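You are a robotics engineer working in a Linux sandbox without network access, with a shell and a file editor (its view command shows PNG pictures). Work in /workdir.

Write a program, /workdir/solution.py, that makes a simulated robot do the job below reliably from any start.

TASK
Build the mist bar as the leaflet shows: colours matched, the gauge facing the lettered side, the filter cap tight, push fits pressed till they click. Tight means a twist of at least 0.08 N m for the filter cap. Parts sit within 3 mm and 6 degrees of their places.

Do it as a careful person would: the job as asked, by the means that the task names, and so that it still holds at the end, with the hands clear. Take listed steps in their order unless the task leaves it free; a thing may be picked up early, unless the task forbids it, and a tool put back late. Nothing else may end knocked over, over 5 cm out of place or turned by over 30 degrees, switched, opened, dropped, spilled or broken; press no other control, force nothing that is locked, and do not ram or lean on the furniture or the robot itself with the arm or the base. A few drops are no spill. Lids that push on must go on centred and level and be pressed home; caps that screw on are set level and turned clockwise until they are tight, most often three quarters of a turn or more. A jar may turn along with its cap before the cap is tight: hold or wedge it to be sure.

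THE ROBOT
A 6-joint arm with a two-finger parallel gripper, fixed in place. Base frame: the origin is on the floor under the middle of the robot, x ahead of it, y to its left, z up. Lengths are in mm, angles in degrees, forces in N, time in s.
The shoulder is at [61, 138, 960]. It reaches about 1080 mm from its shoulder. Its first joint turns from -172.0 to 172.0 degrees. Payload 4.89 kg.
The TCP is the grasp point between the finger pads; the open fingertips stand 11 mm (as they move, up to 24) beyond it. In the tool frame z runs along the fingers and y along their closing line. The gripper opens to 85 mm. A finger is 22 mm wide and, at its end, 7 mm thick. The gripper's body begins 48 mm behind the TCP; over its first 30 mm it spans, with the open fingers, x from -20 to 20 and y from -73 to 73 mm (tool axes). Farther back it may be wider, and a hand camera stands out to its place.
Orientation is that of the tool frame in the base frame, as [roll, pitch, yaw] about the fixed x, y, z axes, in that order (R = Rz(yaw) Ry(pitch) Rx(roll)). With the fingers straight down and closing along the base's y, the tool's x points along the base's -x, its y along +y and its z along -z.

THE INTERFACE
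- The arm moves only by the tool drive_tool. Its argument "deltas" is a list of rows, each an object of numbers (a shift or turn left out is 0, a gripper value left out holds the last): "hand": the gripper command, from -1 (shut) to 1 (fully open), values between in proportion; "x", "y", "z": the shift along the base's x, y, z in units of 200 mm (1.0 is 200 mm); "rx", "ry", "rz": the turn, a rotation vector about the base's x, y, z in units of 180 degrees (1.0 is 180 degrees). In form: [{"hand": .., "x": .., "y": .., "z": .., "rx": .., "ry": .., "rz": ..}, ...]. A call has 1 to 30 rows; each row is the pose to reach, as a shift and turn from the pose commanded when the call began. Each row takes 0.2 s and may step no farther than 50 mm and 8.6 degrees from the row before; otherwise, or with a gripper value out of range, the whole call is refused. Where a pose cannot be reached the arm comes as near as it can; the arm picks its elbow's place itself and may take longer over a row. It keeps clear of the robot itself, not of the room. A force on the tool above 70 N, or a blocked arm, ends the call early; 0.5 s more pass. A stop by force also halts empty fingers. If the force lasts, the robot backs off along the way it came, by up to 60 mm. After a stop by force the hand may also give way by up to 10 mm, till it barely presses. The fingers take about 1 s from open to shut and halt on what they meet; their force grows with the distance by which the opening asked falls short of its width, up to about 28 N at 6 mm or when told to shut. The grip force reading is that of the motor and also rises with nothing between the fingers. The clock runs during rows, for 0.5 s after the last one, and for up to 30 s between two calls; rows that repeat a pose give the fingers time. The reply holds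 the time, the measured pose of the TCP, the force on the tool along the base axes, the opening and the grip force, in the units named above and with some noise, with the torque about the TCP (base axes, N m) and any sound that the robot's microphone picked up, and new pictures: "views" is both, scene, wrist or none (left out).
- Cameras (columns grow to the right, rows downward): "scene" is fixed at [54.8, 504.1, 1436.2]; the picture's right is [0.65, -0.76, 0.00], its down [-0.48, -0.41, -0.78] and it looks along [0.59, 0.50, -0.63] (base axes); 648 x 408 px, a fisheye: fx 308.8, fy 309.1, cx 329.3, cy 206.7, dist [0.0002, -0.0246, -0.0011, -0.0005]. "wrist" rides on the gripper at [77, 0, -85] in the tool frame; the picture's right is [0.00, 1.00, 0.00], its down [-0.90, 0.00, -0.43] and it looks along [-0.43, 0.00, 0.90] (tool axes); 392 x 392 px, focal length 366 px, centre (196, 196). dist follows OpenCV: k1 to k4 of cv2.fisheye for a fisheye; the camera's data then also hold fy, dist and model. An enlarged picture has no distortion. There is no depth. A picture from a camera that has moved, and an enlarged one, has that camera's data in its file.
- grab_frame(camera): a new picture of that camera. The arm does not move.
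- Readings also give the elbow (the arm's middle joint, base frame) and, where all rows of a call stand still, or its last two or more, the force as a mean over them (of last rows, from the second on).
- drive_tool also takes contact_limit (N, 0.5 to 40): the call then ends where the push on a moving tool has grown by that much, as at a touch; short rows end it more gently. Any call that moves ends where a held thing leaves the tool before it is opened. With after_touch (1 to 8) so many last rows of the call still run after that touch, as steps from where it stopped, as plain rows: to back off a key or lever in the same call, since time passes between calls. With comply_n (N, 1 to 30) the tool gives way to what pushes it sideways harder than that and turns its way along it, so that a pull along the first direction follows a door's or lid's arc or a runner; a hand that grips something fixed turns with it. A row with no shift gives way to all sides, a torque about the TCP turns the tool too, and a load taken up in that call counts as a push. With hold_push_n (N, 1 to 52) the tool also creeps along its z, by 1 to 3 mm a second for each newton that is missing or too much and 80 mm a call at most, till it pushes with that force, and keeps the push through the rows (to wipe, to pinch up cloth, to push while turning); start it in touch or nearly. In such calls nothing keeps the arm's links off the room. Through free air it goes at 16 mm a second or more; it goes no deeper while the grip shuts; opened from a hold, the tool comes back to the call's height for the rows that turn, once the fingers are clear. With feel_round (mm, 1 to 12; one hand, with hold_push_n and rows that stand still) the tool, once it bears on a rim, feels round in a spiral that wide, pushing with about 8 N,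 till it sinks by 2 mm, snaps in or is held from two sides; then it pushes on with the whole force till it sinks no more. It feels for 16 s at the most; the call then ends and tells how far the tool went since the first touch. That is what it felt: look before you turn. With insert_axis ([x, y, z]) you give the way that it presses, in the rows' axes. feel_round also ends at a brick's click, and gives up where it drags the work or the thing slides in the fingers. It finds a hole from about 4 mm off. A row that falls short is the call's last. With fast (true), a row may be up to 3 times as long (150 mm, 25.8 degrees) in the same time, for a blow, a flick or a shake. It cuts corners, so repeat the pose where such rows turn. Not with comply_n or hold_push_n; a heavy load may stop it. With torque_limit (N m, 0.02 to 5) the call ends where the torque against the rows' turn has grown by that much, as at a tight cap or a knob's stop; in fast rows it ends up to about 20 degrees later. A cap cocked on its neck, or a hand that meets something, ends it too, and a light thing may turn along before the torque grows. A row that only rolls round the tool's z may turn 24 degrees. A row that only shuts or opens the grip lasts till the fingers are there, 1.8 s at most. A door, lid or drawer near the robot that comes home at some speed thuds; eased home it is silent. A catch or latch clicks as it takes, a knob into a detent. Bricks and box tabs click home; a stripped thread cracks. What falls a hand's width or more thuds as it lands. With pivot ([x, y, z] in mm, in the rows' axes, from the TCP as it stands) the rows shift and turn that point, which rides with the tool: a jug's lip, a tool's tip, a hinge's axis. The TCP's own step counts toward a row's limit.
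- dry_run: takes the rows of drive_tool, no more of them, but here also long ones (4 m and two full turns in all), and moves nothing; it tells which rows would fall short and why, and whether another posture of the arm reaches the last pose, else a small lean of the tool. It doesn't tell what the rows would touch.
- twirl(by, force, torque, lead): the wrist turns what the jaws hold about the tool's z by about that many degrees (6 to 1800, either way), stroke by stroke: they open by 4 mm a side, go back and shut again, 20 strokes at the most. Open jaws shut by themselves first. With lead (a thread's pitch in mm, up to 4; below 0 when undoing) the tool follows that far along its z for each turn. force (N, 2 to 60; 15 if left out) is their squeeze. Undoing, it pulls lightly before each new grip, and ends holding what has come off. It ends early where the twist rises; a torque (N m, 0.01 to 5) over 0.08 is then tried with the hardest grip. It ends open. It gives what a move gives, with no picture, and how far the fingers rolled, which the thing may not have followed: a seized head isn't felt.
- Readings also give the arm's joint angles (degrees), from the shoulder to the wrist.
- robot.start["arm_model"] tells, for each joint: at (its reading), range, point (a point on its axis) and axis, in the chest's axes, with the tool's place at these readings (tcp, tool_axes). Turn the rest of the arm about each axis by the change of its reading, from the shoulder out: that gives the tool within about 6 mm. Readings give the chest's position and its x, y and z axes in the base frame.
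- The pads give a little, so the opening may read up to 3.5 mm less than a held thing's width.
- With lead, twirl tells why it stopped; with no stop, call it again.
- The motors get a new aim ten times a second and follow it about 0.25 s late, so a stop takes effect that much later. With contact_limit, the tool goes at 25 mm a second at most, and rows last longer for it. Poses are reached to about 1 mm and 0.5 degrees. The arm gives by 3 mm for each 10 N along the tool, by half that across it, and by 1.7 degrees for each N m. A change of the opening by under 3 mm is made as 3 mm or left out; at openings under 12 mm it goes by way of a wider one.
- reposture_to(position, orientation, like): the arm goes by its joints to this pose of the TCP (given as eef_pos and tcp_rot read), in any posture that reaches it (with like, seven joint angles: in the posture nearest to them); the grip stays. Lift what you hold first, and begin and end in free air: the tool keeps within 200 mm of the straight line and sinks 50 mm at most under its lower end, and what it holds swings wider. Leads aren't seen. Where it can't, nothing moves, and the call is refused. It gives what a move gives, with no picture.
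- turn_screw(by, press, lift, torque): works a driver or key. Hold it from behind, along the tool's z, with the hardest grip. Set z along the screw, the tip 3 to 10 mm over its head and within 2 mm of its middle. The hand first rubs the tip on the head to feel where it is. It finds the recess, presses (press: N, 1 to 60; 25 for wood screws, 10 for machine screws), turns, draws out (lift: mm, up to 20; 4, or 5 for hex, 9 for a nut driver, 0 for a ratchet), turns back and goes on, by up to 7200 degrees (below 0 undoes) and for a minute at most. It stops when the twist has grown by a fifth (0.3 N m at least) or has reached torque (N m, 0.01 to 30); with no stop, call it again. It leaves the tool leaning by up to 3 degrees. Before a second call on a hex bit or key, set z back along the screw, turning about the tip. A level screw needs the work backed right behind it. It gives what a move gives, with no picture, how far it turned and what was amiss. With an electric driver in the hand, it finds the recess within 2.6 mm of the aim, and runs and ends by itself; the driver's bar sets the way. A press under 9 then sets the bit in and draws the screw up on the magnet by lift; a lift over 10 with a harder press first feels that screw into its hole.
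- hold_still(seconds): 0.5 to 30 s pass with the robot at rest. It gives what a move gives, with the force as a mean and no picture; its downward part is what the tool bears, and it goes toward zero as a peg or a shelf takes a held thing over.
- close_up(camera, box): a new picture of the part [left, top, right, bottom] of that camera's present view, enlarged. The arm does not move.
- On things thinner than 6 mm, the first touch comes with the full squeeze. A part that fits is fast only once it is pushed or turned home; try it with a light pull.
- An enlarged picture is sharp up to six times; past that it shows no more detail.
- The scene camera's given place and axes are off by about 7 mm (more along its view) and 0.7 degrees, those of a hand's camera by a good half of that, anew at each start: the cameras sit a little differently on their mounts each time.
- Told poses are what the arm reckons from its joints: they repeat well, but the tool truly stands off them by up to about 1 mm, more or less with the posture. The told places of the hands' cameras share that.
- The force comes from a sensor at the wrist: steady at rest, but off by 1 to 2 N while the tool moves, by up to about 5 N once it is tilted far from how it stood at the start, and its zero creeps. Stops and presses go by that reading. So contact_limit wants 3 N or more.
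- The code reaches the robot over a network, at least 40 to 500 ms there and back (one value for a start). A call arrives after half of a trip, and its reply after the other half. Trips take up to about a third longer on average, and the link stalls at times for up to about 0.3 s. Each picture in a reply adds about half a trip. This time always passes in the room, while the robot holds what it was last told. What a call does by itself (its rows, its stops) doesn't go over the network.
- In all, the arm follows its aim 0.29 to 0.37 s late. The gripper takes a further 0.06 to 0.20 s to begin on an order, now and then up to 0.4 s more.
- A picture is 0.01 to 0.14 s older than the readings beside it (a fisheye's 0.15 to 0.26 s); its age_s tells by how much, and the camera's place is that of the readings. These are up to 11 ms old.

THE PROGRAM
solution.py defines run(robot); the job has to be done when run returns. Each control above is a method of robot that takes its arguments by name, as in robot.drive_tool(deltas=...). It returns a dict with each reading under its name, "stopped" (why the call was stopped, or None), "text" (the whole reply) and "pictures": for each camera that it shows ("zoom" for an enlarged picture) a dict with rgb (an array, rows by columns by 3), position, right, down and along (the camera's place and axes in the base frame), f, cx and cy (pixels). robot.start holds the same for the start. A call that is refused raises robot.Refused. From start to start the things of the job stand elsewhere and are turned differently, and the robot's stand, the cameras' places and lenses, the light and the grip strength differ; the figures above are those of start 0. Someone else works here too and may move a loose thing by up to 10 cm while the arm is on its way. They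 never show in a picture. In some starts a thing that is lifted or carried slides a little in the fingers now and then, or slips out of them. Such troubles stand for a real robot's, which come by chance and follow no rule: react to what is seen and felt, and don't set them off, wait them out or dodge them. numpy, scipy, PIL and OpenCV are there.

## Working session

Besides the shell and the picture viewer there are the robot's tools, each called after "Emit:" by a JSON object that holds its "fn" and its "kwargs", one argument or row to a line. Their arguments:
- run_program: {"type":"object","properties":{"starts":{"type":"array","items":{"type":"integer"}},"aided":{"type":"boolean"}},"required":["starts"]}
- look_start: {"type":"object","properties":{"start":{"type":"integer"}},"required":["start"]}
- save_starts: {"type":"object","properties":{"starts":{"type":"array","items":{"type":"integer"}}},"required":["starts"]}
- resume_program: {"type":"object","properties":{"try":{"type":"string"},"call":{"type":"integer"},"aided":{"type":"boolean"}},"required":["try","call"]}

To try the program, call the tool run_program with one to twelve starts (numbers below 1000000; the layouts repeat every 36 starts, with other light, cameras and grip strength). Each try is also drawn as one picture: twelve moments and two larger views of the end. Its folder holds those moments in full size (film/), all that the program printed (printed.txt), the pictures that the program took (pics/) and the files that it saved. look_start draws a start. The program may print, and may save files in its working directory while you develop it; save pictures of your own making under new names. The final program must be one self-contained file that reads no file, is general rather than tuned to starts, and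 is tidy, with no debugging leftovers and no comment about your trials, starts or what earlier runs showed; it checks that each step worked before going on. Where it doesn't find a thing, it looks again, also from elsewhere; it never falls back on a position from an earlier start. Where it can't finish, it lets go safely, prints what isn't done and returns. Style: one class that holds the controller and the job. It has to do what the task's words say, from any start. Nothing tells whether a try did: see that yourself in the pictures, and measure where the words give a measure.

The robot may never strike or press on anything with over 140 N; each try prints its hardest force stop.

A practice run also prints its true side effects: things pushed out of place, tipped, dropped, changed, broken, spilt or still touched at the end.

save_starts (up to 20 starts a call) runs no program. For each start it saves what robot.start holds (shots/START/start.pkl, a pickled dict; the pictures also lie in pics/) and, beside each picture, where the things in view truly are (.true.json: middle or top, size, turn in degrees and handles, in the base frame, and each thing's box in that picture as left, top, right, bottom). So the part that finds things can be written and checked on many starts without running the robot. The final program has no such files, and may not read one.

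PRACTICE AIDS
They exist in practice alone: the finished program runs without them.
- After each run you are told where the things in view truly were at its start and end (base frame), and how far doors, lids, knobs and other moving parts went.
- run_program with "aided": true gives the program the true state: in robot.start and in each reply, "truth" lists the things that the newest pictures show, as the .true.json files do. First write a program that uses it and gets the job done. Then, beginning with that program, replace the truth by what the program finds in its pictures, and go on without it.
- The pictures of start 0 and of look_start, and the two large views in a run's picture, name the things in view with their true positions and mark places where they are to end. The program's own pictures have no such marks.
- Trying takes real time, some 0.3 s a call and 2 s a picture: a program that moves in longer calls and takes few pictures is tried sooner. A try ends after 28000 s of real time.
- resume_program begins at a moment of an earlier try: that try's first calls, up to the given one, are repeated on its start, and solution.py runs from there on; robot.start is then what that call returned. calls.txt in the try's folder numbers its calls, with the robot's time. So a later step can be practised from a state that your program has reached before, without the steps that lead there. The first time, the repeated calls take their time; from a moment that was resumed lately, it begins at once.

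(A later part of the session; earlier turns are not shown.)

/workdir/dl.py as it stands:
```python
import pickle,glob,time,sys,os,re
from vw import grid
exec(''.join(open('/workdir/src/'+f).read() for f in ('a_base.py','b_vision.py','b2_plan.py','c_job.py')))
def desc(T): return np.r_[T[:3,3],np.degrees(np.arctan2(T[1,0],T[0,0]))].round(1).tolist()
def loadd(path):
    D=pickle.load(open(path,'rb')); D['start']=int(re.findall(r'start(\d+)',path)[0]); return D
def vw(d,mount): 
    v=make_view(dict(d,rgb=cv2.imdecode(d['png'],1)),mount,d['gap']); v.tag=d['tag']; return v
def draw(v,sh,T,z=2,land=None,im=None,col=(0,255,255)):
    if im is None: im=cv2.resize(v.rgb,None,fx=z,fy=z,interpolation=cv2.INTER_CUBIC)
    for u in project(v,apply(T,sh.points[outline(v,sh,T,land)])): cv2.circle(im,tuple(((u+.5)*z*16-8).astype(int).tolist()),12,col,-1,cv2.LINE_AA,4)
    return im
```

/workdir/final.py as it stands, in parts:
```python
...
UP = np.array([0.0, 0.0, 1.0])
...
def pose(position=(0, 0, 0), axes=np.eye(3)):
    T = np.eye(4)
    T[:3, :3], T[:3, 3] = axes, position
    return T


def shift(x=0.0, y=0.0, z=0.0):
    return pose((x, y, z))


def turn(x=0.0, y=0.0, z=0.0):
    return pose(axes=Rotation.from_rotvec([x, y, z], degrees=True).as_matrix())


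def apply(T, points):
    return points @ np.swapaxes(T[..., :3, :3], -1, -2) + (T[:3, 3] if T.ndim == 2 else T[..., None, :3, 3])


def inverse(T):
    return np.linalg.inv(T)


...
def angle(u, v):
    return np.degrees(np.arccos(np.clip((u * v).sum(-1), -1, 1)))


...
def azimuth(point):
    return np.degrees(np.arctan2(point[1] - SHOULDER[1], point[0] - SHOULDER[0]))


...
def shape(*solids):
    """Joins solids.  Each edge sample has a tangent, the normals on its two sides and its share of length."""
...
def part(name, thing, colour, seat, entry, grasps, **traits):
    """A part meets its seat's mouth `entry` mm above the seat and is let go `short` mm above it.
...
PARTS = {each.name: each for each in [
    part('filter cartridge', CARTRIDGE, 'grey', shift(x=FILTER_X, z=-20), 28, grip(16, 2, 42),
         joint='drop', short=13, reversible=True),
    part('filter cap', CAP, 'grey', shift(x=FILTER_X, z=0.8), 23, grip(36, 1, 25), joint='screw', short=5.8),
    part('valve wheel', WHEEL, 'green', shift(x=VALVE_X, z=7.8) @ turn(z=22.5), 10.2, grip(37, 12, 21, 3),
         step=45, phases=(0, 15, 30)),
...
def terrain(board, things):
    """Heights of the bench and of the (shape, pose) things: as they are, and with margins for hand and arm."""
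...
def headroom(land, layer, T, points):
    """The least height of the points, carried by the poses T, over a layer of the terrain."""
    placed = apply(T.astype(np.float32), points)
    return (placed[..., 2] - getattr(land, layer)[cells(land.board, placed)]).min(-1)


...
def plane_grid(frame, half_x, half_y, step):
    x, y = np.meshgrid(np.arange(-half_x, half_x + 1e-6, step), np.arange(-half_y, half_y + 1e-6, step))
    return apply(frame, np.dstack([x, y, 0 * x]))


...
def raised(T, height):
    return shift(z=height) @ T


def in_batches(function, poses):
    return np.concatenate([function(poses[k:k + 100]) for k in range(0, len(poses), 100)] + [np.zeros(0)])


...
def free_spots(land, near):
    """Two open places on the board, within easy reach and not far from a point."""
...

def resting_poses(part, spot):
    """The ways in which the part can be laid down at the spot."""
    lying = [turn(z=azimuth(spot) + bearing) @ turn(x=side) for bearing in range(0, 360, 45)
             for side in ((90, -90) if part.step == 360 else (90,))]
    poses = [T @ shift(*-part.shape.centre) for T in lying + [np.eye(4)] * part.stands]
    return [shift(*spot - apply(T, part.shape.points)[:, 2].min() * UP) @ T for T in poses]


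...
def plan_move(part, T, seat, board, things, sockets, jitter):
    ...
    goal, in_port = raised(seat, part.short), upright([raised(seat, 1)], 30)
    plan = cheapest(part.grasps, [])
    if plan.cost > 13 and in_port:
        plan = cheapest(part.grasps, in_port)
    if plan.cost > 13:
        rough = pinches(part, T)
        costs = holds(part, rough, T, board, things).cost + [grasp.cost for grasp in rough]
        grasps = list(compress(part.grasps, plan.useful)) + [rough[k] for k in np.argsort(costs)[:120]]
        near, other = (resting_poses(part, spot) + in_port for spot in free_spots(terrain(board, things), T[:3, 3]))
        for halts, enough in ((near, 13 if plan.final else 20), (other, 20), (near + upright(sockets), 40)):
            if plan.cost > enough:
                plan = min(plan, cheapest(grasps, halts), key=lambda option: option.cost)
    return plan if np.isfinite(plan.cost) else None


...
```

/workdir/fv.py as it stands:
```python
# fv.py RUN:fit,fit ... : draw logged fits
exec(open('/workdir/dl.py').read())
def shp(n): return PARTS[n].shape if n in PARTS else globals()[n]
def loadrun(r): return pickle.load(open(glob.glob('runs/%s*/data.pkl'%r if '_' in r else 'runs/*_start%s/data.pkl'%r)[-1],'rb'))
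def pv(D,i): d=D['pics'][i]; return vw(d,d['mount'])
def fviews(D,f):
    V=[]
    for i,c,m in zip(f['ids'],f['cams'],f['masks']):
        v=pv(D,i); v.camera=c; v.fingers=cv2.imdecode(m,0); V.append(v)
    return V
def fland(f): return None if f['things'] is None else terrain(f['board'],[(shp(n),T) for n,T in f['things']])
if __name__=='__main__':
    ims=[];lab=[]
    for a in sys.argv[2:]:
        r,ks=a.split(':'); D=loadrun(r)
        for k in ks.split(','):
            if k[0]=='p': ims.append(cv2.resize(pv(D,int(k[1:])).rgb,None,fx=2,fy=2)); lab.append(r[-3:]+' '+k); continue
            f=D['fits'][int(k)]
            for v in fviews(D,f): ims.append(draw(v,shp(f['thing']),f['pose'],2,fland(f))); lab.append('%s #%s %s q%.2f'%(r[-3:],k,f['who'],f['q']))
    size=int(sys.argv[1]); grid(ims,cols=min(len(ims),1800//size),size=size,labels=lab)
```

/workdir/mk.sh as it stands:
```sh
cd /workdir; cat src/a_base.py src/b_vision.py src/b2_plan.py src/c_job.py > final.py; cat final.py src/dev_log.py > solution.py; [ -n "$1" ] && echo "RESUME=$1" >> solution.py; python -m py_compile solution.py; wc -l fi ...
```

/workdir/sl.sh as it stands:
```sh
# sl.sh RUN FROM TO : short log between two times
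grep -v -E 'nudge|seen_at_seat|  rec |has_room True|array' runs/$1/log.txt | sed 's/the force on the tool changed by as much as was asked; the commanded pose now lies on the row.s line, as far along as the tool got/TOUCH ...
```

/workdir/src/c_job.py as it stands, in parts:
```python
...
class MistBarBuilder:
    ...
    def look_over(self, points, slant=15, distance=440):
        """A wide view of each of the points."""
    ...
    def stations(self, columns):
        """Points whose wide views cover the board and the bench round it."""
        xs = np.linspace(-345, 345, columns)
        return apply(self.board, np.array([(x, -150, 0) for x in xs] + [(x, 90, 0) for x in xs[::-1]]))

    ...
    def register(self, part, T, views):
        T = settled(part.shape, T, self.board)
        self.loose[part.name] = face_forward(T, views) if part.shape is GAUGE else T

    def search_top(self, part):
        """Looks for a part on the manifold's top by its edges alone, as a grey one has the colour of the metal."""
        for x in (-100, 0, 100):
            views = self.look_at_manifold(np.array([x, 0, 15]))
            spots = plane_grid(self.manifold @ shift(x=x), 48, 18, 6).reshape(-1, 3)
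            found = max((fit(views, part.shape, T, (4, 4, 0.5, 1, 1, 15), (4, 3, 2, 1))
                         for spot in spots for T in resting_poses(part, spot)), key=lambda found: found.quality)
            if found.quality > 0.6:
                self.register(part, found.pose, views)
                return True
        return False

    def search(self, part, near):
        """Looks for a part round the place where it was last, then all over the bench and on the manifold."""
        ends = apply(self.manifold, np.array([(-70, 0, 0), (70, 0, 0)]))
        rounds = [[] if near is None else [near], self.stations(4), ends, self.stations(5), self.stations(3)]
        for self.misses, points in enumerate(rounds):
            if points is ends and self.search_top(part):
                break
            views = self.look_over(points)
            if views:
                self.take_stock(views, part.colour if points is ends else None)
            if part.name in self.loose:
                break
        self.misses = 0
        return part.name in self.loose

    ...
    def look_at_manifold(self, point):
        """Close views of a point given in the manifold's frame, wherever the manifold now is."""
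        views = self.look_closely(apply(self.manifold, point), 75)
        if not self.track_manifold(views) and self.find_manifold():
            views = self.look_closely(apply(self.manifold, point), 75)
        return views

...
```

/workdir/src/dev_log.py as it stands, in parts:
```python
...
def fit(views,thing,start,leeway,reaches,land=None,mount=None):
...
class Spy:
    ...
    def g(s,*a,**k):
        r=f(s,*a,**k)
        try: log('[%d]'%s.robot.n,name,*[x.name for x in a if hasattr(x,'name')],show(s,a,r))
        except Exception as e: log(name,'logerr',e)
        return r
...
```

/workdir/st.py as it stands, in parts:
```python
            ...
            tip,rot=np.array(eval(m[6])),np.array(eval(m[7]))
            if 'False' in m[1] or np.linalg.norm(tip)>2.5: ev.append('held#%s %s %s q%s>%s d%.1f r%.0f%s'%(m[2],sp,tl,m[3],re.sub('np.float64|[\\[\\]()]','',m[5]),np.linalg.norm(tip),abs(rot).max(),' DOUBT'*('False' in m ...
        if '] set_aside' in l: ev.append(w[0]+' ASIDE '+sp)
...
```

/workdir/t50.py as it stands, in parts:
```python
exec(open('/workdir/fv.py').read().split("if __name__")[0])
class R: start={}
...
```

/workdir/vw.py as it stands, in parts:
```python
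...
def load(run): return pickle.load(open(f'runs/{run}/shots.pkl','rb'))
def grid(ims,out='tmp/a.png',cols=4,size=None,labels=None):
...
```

View /workdir/tmp/a.png

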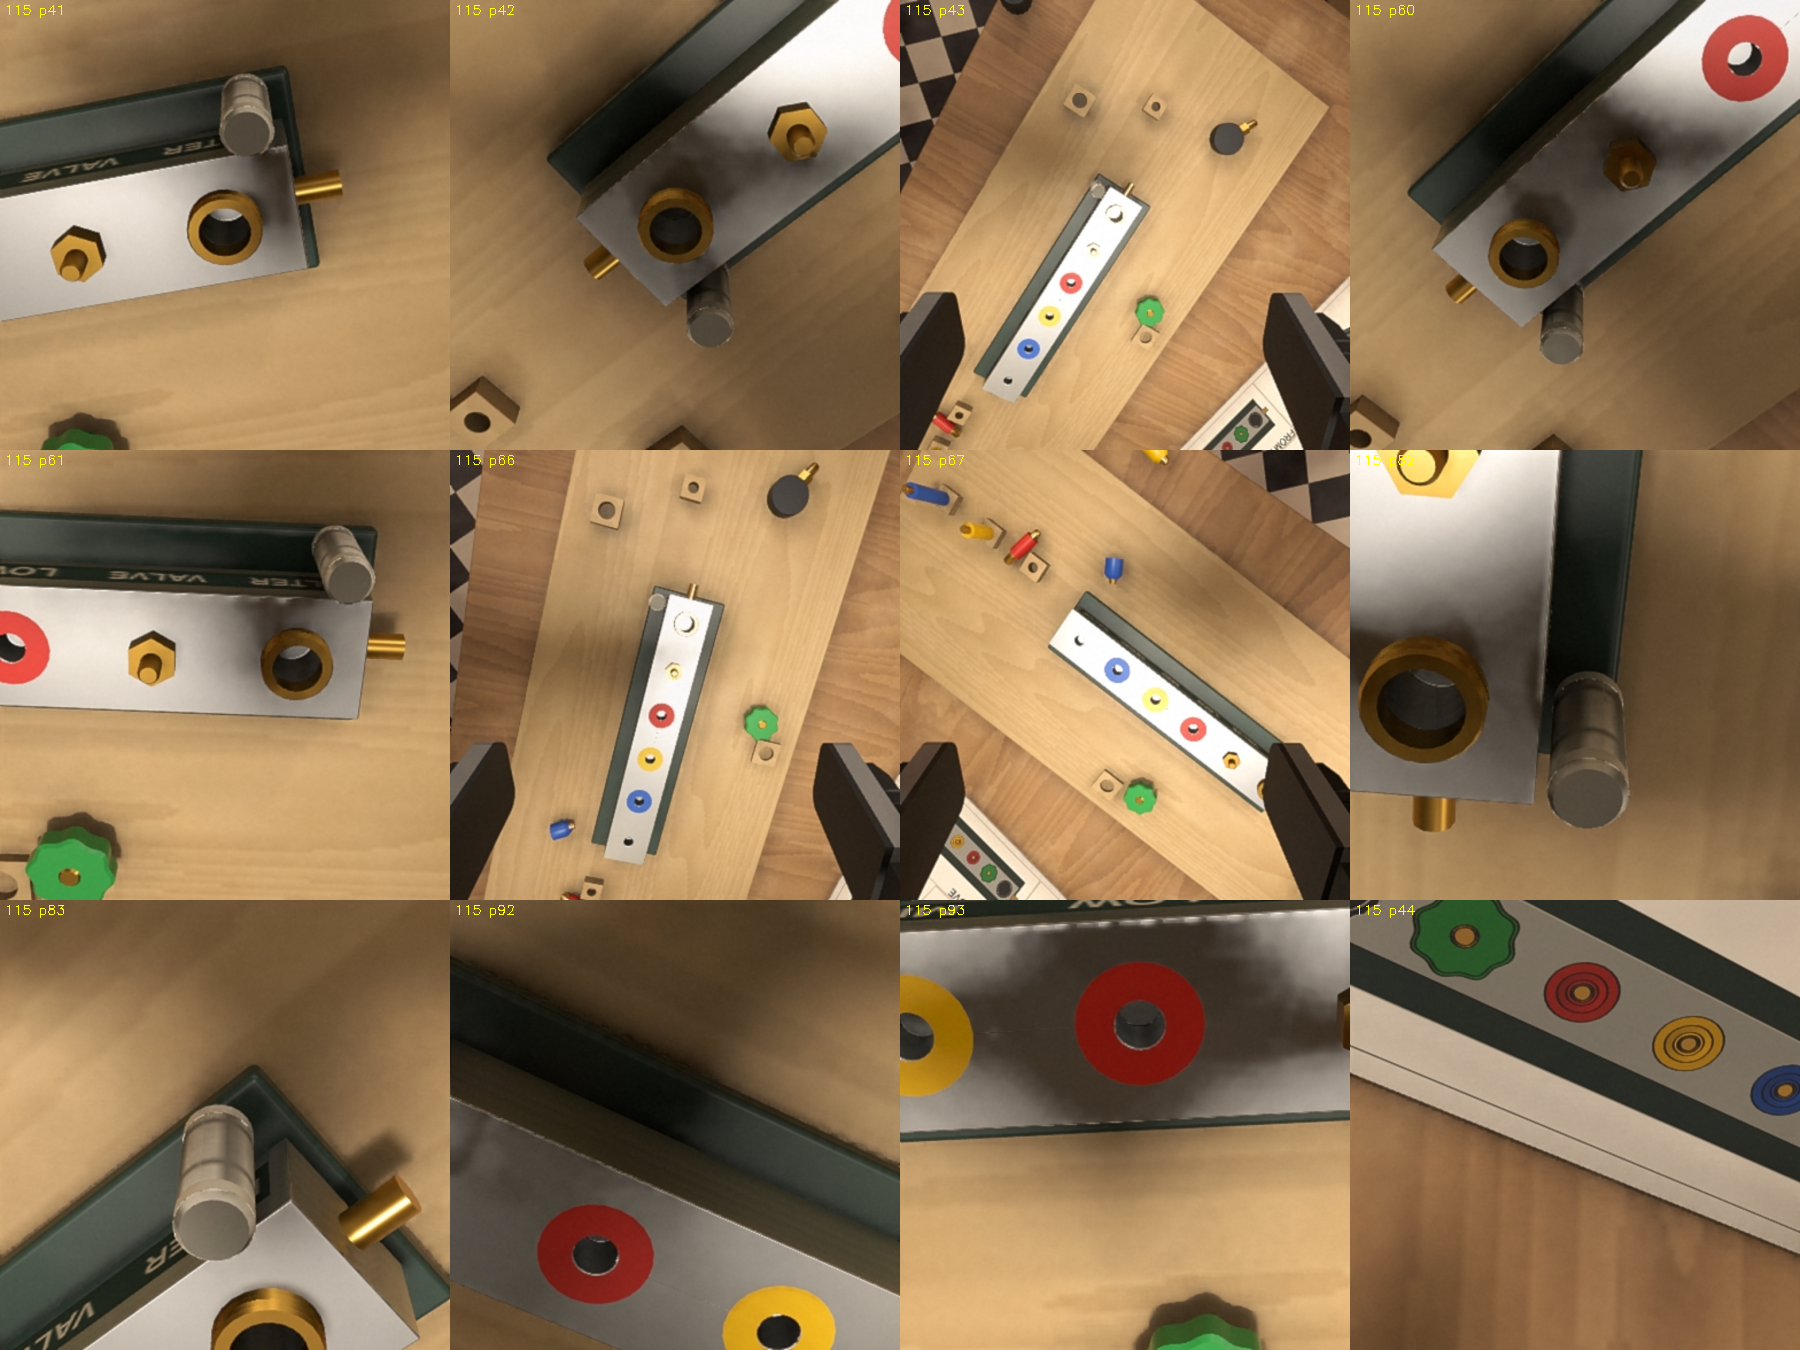

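```bash
cd /workdir && cat > t51.py <<'E'
exec(open('/workdir/fv.py').read().split("if __name__")[0])
def rest(part,heading):
    lying = [turn(z=heading + bearing) @ turn(x=side) for bearing in range(0, 360//(1+part.reversible), 45) for side in ((90, -90) if part.step == 360 else (90,))]
    return [T @ shift(*-part.shape.centre) for T in lying + [np.eye(4)] * part.stands]
ims=[];lab=[]
for a in sys.argv[1:]:
    r,k,x,name=a.split(':'); D=loadrun(r); f=D['fits'][int(k)]; V=fviews(D,f); M=f['pose']; part=PARTS[name.replace('_',' ')]
    land=terrain(f['board'],[(shp(n),T) for n,T in f['things'] if n!=part.name]); t=time.time()
    spots=plane_grid(M@shift(x=float(x)),48,33,6).reshape(-1,3)
    P=np.array([shift(*s)@T for s in spots for T in rest(part,np.degrees(np.arctan2(M[1,0],M[0,0])))])
    P[:,2,3]-=in_batches(lambda T:headroom(land,'exact',T,part.shape.skin[::5]),P)
    F=[fit(V,part.shape,T,(4,4,0.5,1,1,15),(4,3,2,1),land) for T in P]
    F.sort(key=lambda f:-f.quality)
    G=sorted([fit(V,part.shape,g.pose,(2,2,2,5,5,5),(2,1.5,1,0.7,0.5),land) for g in F[:12]],key=lambda f:-f.quality)
    d=lambda g:'q%.2f s%d %s t%d'%(g.quality,g.shown,np.round(apply(inverse(M)@g.pose,part.shape.centre)).astype(int),angle(g.pose[:3,2],UP))
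    print(a,len(P),'%.0fs'%(time.time()-t),'|',d(F[0]),'|',d(F[5]),'|| fine',d(G[0]),flush=True)
    ims+=[draw(v,part.shape,G[0].pose,2,land) for v in V]; lab+=[a[-26:],'']
grid(ims,cols=6,size=300,labels=lab)
E
C=filter_cartridge; timeout 570 python t51.py 043_start3115:7:-100:$C 043_start3115:8:0:$C 043_start3115:9:100:$C 043_start3115:10:-100:$C 043_start3115:11:0:$C 043_start3115:12:100:$C 040_start3095:44:-100:$C 040_start3095:45:0:$C 040_start3095:46:100:$C
```

```text
043_start3115:7:-100:filter_cartridge 1020 16s | q0.86 s227 [-139  -34   -9] t0 | q0.37 s262 [-89  -2  29] t89 || fine q0.73 s228 [-139  -34   -8] t0
043_start3115:8:0:filter_cartridge 1020 16s | q0.38 s161 [ 18 -31 -26] t90 | q0.35 s148 [ 10  31 -24] t90 || fine q0.69 s121 [  7  32 -34] t90
043_start3115:9:100:filter_cartridge 1020 17s | q0.42 s131 [125  30 -24] t89 | q0.38 s131 [107  30 -25] t89 || fine q0.69 s128 [133  31 -31] t89
043_start3115:10:-100:filter_cartridge 1020 17s | q0.85 s260 [-139  -34   -8] t0 | q0.40 s148 [-134   29  -24] t89 || fine q0.69 s116 [-133   32  -34] t89
043_start3115:11:0:filter_cartridge 1020 16s | q0.54 s127 [-42  29 -24] t90 | q0.52 s128 [  0  29 -24] t89 || fine q0.59 s125 [  0  31 -29] t89
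043_start3115:12:100:filter_cartridge 1020 17s | q0.41 s160 [ 52 -31 -26] t90 | q0.39 s166 [ 71 -31 -26] t90 || fine q0.51 s120 [ 80  32 -33] t93
040_start3095:44:-100:filter_cartridge 1020 20s | q0.43 s175 [-128   33  -24] t90 | q0.36 s171 [-89  33 -24] t89 || fine q0.38 s137 [-51  32 -25] t90
040_start3095:45:0:filter_cartridge 1020 19s | q0.48 s199 [-1 13  9] t90 | q0.43 s152 [ 40 -31 -25] t89 || fine q0.52 s95 [-50  32 -31] t98
040_start3095:46:100:filter_cartridge 1020 25s | q0.41 s177 [105  34 -23] t89 | q0.38 s182 [ 83  34 -24] t89 || fine q0.34 s180 [104  35 -20] t83
```

View /workdir/tmp/a.png

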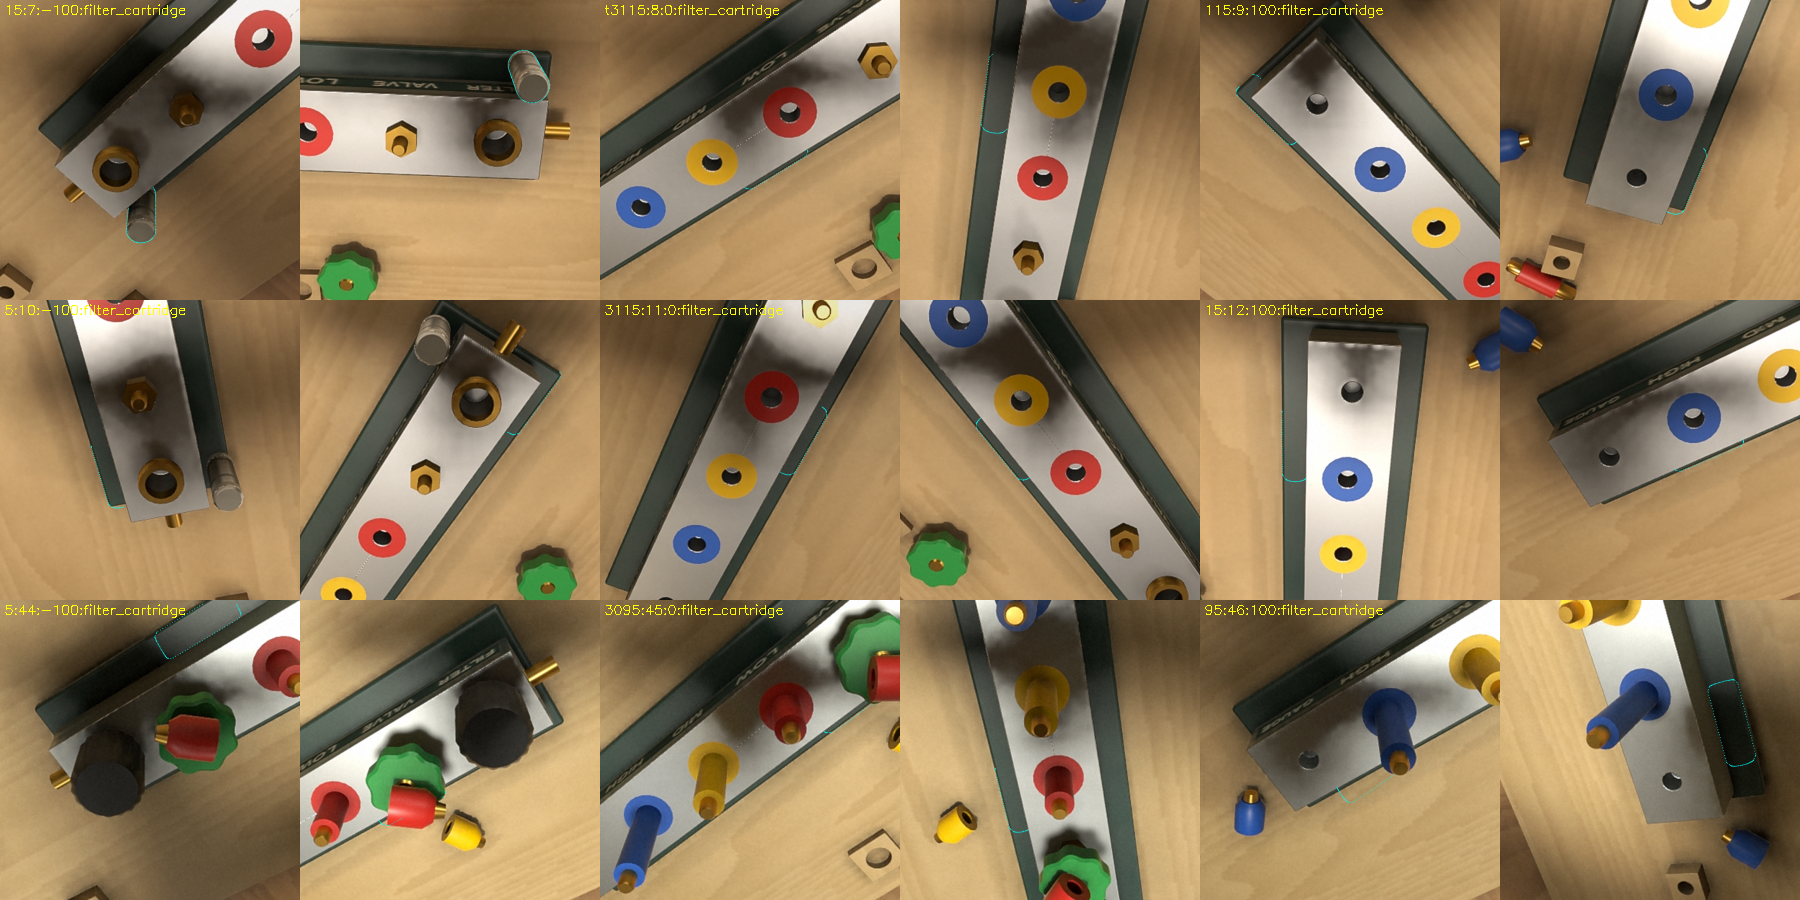

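```bash
cd /workdir && python - <<'E'
p='src/c_job.py'; s=open(p).read()
old=s[s.index("    def search_top(self"):s.index("            views = self.look_over(points)\n")]
new='''    def search_top(self, part):
        """Looks for a part on the manifold and its foot by edges alone, as a grey one has the colour of the metal."""
        for x in (-100, 0, 100):
            views, land = self.look_at_manifold(np.array([x, 0, 15])), self.land()
            spots = plane_grid(shift(x=x), 48, 33, 6).reshape(-1, 3)
            poses = [self.manifold @ T for spot in spots for T in resting_poses(part, spot, 0)]
            poses = [raised(T, -headroom(land, 'exact', T, part.shape.skin[::5])) for T in poses]
            found = max((fit(views, part.shape, T, (4, 4, 0.5, 1, 1, 15), (4, 3, 2, 1), land) for T in poses),
                        key=lambda found: found.quality * min(found.shown, 120))
            if found.quality > 0.62:
                self.register(part, found.pose, views)
                return True
        return False

    def search(self, part, near):
        """Looks for a part round the place where it was last, then all over the bench and on the manifold."""
        ends = apply(self.manifold, np.array([(-70, 0, 0), (70, 0, 0)]))
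        rounds = [[] if near is None else [near], self.stations(4), self.stations(5), ends, self.stations(3)]
        for self.misses, points in enumerate(rounds):
            if self.misses == 2 and self.search_top(part):
                break
'''
s=s.replace(old,new); open(p,'w').write(s)
p='src/b2_plan.py'; s=open(p).read()
s=s.replace('''def resting_poses(part, spot):
    """The ways in which the part can be laid down at the spot."""
    lying = [turn(z=azimuth(spot) + bearing)''','''def resting_poses(part, spot, heading):
    """The ways in which the part can be laid down at the spot."""
    lying = [turn(z=heading + bearing)''')
s=s.replace('''        near, other = (resting_poses(part, spot) + in_port for spot in free_spots(terrain(board, things), T[:3, 3]))
''','''        near, other = (resting_poses(part, spot, azimuth(spot)) + in_port
                       for spot in free_spots(terrain(board, things), T[:3, 3]))
''')
open(p,'w').write(s)
E
sh mk.sh "('/workdir/runs/043_start3115/data.pkl',100,366.2)"; awk 'length>120' final.py; sed -n '/def search(self/,/return part.name/p' final.py; python -c "
import json;print(json.load(open(sorted(__import__('glob').glob('runs/043_start3115/pics/*wrist.json'))[0]))['f'])"
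```

```text
1669 final.py
    def search(self, part, near):
        """Looks for a part round the place where it was last, then all over the bench and on the manifold."""
        ends = apply(self.manifold, np.array([(-70, 0, 0), (70, 0, 0)]))
        rounds = [[] if near is None else [near], self.stations(4), self.stations(5), ends, self.stations(3)]
        for self.misses, points in enumerate(rounds):
            if self.misses == 2 and self.search_top(part):
                break
            views = self.look_over(points)
            if views:
                self.take_stock(views, part.colour if points is ends else None)
            if part.name in self.loose:
                break
        self.misses = 0
        return part.name in self.loose
366.2
```

Emit:
{"fn": "resume_program", "kwargs": {
  "try": "043_start3115",
  "call": 100
}}

```text
start 3115: the program ran to its end; ended at 1442 s after 455 calls; force stops 0; side effects: none; picture: runs/044_start3115/film.png
truly, at the start (base frame, mm): mist bar manifold middle [705.0, 495.0, 760.0], turned -48.0 degrees; filter cartridge middle [462.0, 546.0, 754.0], turned -12.0 degrees; riser pipe middle [841.0, 293.0, 739.0], turned 24.0 degrees; mist nozzle middle [856.0, 122.0, 741.0], turned -26.0 degrees; riser pipe middle [874.0, 270.0, 763.0], turned -48.0 degrees; mist nozzle middle [683.0, 233.0, 729.0], turned 122.0 degrees; riser pipe middle [914.0, 226.0, 769.0], turned -48.0 degrees; mist nozzle middle [750.0, 335.0, 741.0], turned 74.0 degrees; valve wheel middle [768.0, 595.0, 743.0], turned -10.0 degrees; pressure gauge middle [573.0, 758.0, 741.0], turned 14.0 degrees
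truly, at the end (base frame, mm): mist bar manifold middle [706.0, 494.0, 760.0], turned -48.0 degrees; riser pipe middle [693.0, 508.0, 782.0], turned -131.0 degrees; mist nozzle middle [693.0, 508.0, 811.0], turned -123.0 degrees; riser pipe middle [726.0, 471.0, 788.0], turned -34.0 degrees; mist nozzle middle [726.0, 471.0, 823.0], turned -135.0 degrees; riser pipe middle [760.0, 434.0, 794.0], turned -4.0 degrees; mist nozzle middle [760.0, 434.0, 835.0], turned -158.0 degrees; filter cap middle [626.0, 583.0, 786.0], turned 127.0 degrees; valve wheel middle [659.0, 546.0, 789.0], turned -48.0 degrees; pressure gauge middle [793.0, 397.0, 788.0], turned -48.0 degrees; mist bar board middle [716.0, 498.0, 732.0], turned -48.0 degrees
The mist bar is built.
```

```bash
cd /workdir; grep -v -E 'nudge|seen_at_seat|has_room True|array|  rec ' runs/044_start3115/log.txt | sed 's/the force on the tool changed by as much as was asked; the commanded pose now lies on the row.s line, as far along as the tool got/TOUCH/; s/np.float64//g' | cut -c1-170 | head -45; python st.py 044 30 | cut -c1-300 | head -2; tail -3 solution.py
```

```text
 300.4 [100] secure None
 443.3   fit#0 track_manifold MANIFOLD_TOP q0.83 shown 1144 d [-0.2, -0.1, 0.0] rot [0.0, 0.0, -0.0]
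 443.3 [146] search_top filter cartridge True
 443.3 [146] search filter cartridge True
 443.3 [146] plan filter cartridge tilt 0>0 w16 cost2.4/6.4 open 32,32 final
 476.6   fit#1 pick filter cartridge q0.87 shown 134 d [0.1, 0.2, 0.0] rot [-0.0, 0.0, -0.0]
 480.6 [150] lower (0.1, 'F', [0.3, 0.7, 0.4], 'gap', 32.0)
 484.8 [152] pick filter cartridge True
 484.8 [152] unhidden 0.0
 488.9   fit#2 measure_held filter cartridge q0.71 shown 81 d [-0.0, -0.1, -0.0] rot [0.1, 0.2, -0.0]
 488.9 [155] measure_held (np.True_, '#2', 'q0 0.71', 'best', [0], [(0.71)], 'tip', [0.0, -0.1, -0.0], 'rot', [0.1, 0.2, -0.0])
 490.5   fit#3 track_manifold MANIFOLD_TOP q0.81 shown 279 d [0.2, 0.2, 0.0] rot [0.0, 0.0, 0.1]
 495.5 [160] lower (-0.2, 'F', [-0.1, 0.6, 0.4], 'gap', 16.0)
 495.5 [160] ease_in -0.2
 495.5 [160] insert filter cartridge True
 495.5 [160] fit_in filter cartridge True
 499.0 [162] carry filter cartridge (True, 'left at', [-125.1, 0.2, 14.9])
 511.0   fit#4 track_manifold MANIFOLD_TOP q0.72 shown 860 d [-0.5, -0.2, -0.3] rot [-0.0, 0.0, -0.2]
 511.0 [167] look_at_seat filter cartridge lean 1.0
 511.0 [167] confirm filter cartridge True
 511.0 [167] add filter cartridge True
 511.0 [167] plan filter cap tilt 0>0 w36 cost1.1/5.1 open 52,52 final
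 523.9   fit#7 pick filter cap q0.72 shown 238 d [0.1, 0.2, 0.0] rot [-0.0, 0.0, 0.2]
 527.9 [172] lower (0.2, 'F', [0.1, 0.3, 1.0], 'gap', 52.4)
 532.1 [174] pick filter cap True
 532.1 [174] unhidden 0.0
 532.1     call 175 drive_tool stopped in row 11: the held thing left the tool; the commanded pose is now the measured one F [-0.1, 0.0, 0.2] gap 0.0
 535.1 [175] fit_in filter cap False
 535.1 [175] set_aside [522.9, 629.8, 807.6, 179.9, -0.2, -147.5]
 538.9 [177] carry filter cap (False, 'left at', [-226.4, -44.4, 26.8])
 557.9 [184] search filter cap True
 557.9 [184] plan filter cap tilt 45>45 w36 cost1.1/7.2 open 52,52 final
 567.3   fit#8 pick filter cap q0.68 shown 213 d [-0.1, 0.1, 0.1] rot [0.0, 0.0, -0.1]
 571.4 [188] lower (-0.7, 'F', [1.3, 0.4, 0.1], 'gap', 52.0)
 575.5 [190] pick filter cap True
 575.5 [190] unhidden 0.0
 583.4   fit#9 measure_held filter cap q0.68 shown 160 d [-0.3, 0.3, -0.8] rot [-0.0, 0.4, 0.0]
 583.4 [193] measure_held (np.True_, '#9', 'q0 0.68', 'best', [0], [(0.68)], 'tip', [-0.2, 0.3, -0.9], 'rot', [-0.0, 0.4, 0.0])
 584.9   fit#10 track_manifold MANIFOLD_TOP q0.82 shown 300 d [0.4, 0.1, 0.1] rot [0.0, 0.0, 0.3]
 588.1     call 198 drive_tool stopped in row 6: TOUCH F [-1.7, -1.1, -0.2] gap 35.6
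 590.3 [198] lower (-0.2, 'F', [-0.8, -0.3, -0.3], 'gap', 35.6)
 590.3 [198] ease_in -0.2
 590.3 [198] insert filter cap True
 590.3 [198] fit_in filter cap True
 593.7 [200] carry filter cap (True, 'left at', [-124.9, -0.2, 21.7])
start3115 1441.5 100 plans 16 | 443.3 search_top True; 443.3 search True; SLIP@532.1 fcap; 535.1 ASIDE fcap; 557.9 search True; pick#8 fcap q0.68; held#41 rnoz 33>60 w19 q0.68>0.81 d2.9 r2; feel rnoz; 1069.2 straighten None; held#67 ggau 0>0 w18 q0.12>0.77 d33.4 r51 DOUBT; 1310.5 ASIDE ggau; 1332.8 
track_manifold [0.57 0.68 0.68 0.85 0.93]
    log('end cpu %.0f'%(time.process_time()-t0)); dump()
RESUME=None
RESUME=('/workdir/runs/043_start3115/data.pkl',100,366.2)
```

```bash
cd /workdir && sh sl.sh 043_start3110 585 680 | head -50; echo; sh sl.sh 043_start3116 680 800 | head -40
```

```text
 585.3 [202] lower (-0.2, 'F', [0.9, 0.4, 1.6], 'gap', 31.3)
 589.3 [204] pick yellow riser True
 589.3 [204] unhidden 0.0
 593.3     call 206 drive_tool heard: snap|stopped in row 6: the held thing left the tool; the commanded pose is now the measured one F [0.2, 0.2, 2.7] gap 0.0
 595.2 [206] fit_in yellow riser False
 595.2 [206] set_aside [599.8, 496.5, 842.8, 179.8, -0.5, -134.6]
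 598.5 [208] carry yellow riser (False, 'left at', [24.9, 0.5, 49.6])
 610.1   fit#28 track_manifold MANIFOLD_TOP q0.89 shown 1256 d [-0.2, 0.3, 0.1] rot [0.0, 0.0, -0.0]
 610.1 [213] look_at_seat yellow riser lean 0.3
 610.1 [213] confirm yellow riser False
 610.1 [213] plan yellow riser tilt 0>0 w15 cost1.8/5.8 open 31,31 final
 622.4   fit#31 pick yellow riser q0.89 shown 167 d [0.3, -0.4, 0.0] rot [0.0, 0.0, 0.3]
 626.2 [218] lower (-0.8, 'F', [1.2, 0.0, 1.3], 'gap', 31.3)
 628.0     call 220 drive_tool stopped in row 2: TOUCH F [0.3, -1.1, 0.4] gap 14.9
 629.0     call 221 drive_tool stopped in row 3: TOUCH F [-3.9, -3.0, 0.4] gap 14.9
 631.4 [222] lower (-0.5, 'F', [-1.7, -3.1, 1.5], 'gap', 14.9)
 635.2 [224] pick yellow riser False
 646.9   fit#32 track_manifold MANIFOLD_TOP q0.89 shown 1252 d [-0.9, -0.5, 0.2] rot [0.0, -0.0, -0.2]
 646.9 [229] look_at_seat yellow riser lean 0.1
 646.9 [229] confirm yellow riser True
 646.9 [229] add yellow riser True
 646.9 [229] plan blue riser tilt 14>14 w15 cost1.6/5.9 open 31,31 final
 656.8   fit#35 pick blue riser q0.91 shown 193 d [0.2, -0.2, -0.0] rot [-0.0, 0.0, -1.6]
 661.0 [233] lower (0.4, 'F', [1.9, -0.4, 1.5], 'gap', 31.6)
 665.1 [235] pick blue riser True
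 665.1 [235] unhidden 0.0
 671.4   fit#36 measure_held blue riser q0.61 shown 136 d [0.0, 0.4, -0.0] rot [0.2, 0.0, 0.1]
 671.4 [238] measure_held (np.True_, '#36', 'q0 0.61', 'best', [0], [(0.61)], 'tip', [0.0, 0.2, -0.0], 'rot', [0.2, 0.0, 0.1])
 673.0   fit#37 track_manifold MANIFOLD_TOP q0.87 shown 498 d [-0.0, -0.1, 0.0] rot [0.0, -0.0, 0.0]
 676.0     call 243 drive_tool stopped in row 5: TOUCH F [1.1, -0.2, 1.5] gap 14.9
 677.9 [243] lower (1.3, 'F', [0.1, 0.3, 1.1], 'gap', 14.9)

 683.0 [244] lower (0.2, 'F', [0.2, 0.5, -1.4], 'gap', 31.1)
 687.2 [246] pick blue riser True
 687.2 [246] unhidden 0.0
 687.2     call 247 drive_tool stopped in row 5: the held thing left the tool; the commanded pose is now the measured one F [0.1, 0.3, 0.4] gap 0.0
 688.9 [247] fit_in blue riser False
 688.9 [247] set_aside [834.8, 264.1, 845.4, -179.9, -15.0, -174.0]
 692.5 [249] carry blue riser (False, 'left at', [283.4, -13.3, 47.8])
 749.8 [272] search blue riser True
 749.8 [272] plan blue riser tilt 8>14 w15 cost1.6/6.1 open 31,31 final
 760.5   fit#36 pick blue riser q0.51 shown 193 d [-0.7, 2.1, 0.0] rot [0.0, 0.0, 7.8]
 765.1 [276] lower (-0.6, 'F', [-0.4, -1.1, 0.6], 'gap', 31.1)
 769.4 [278] pick blue riser True
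 769.4 [278] unhidden 0.0
 775.5   fit#37 measure_held blue riser q0.32 shown 126 d [-0.2, 0.1, -0.3] rot [0.2, 1.2, 0.0]
 775.5 [281] measure_held (np.True_, '#37', 'q0 0.32', 'best', [8], [(0.78)], 'tip', [4.9, 0.3, 1.6], 'rot', [-0.1, 5.6, -0.0])
 777.2   fit#38 track_manifold MANIFOLD_TOP q0.88 shown 482 d [-0.0, -0.1, 0.2] rot [-0.0, -0.0, -0.0]
 782.4 [286] lower (0.6, 'F', [0.5, -0.2, 2.4], 'gap', 14.7)
 788.2 [290] ease_in 0.4
 789.6     call 292 drive_tool heard: snap F [-0.6, -2.0, 14.8] gap 14.7
 791.0 [292] ease_in 4.7
 795.4 [295] insert blue riser True
 795.4 [295] fit_in blue riser True
 798.9 [297] carry blue riser (True, 'left at', [74.9, 0.0, 23.9])
```

```bash
cd /workdir && sh mk.sh && tail -1 solution.py && cp final.py tmp/final_v15.py
```

```text
1669 final.py
RESUME=None
```

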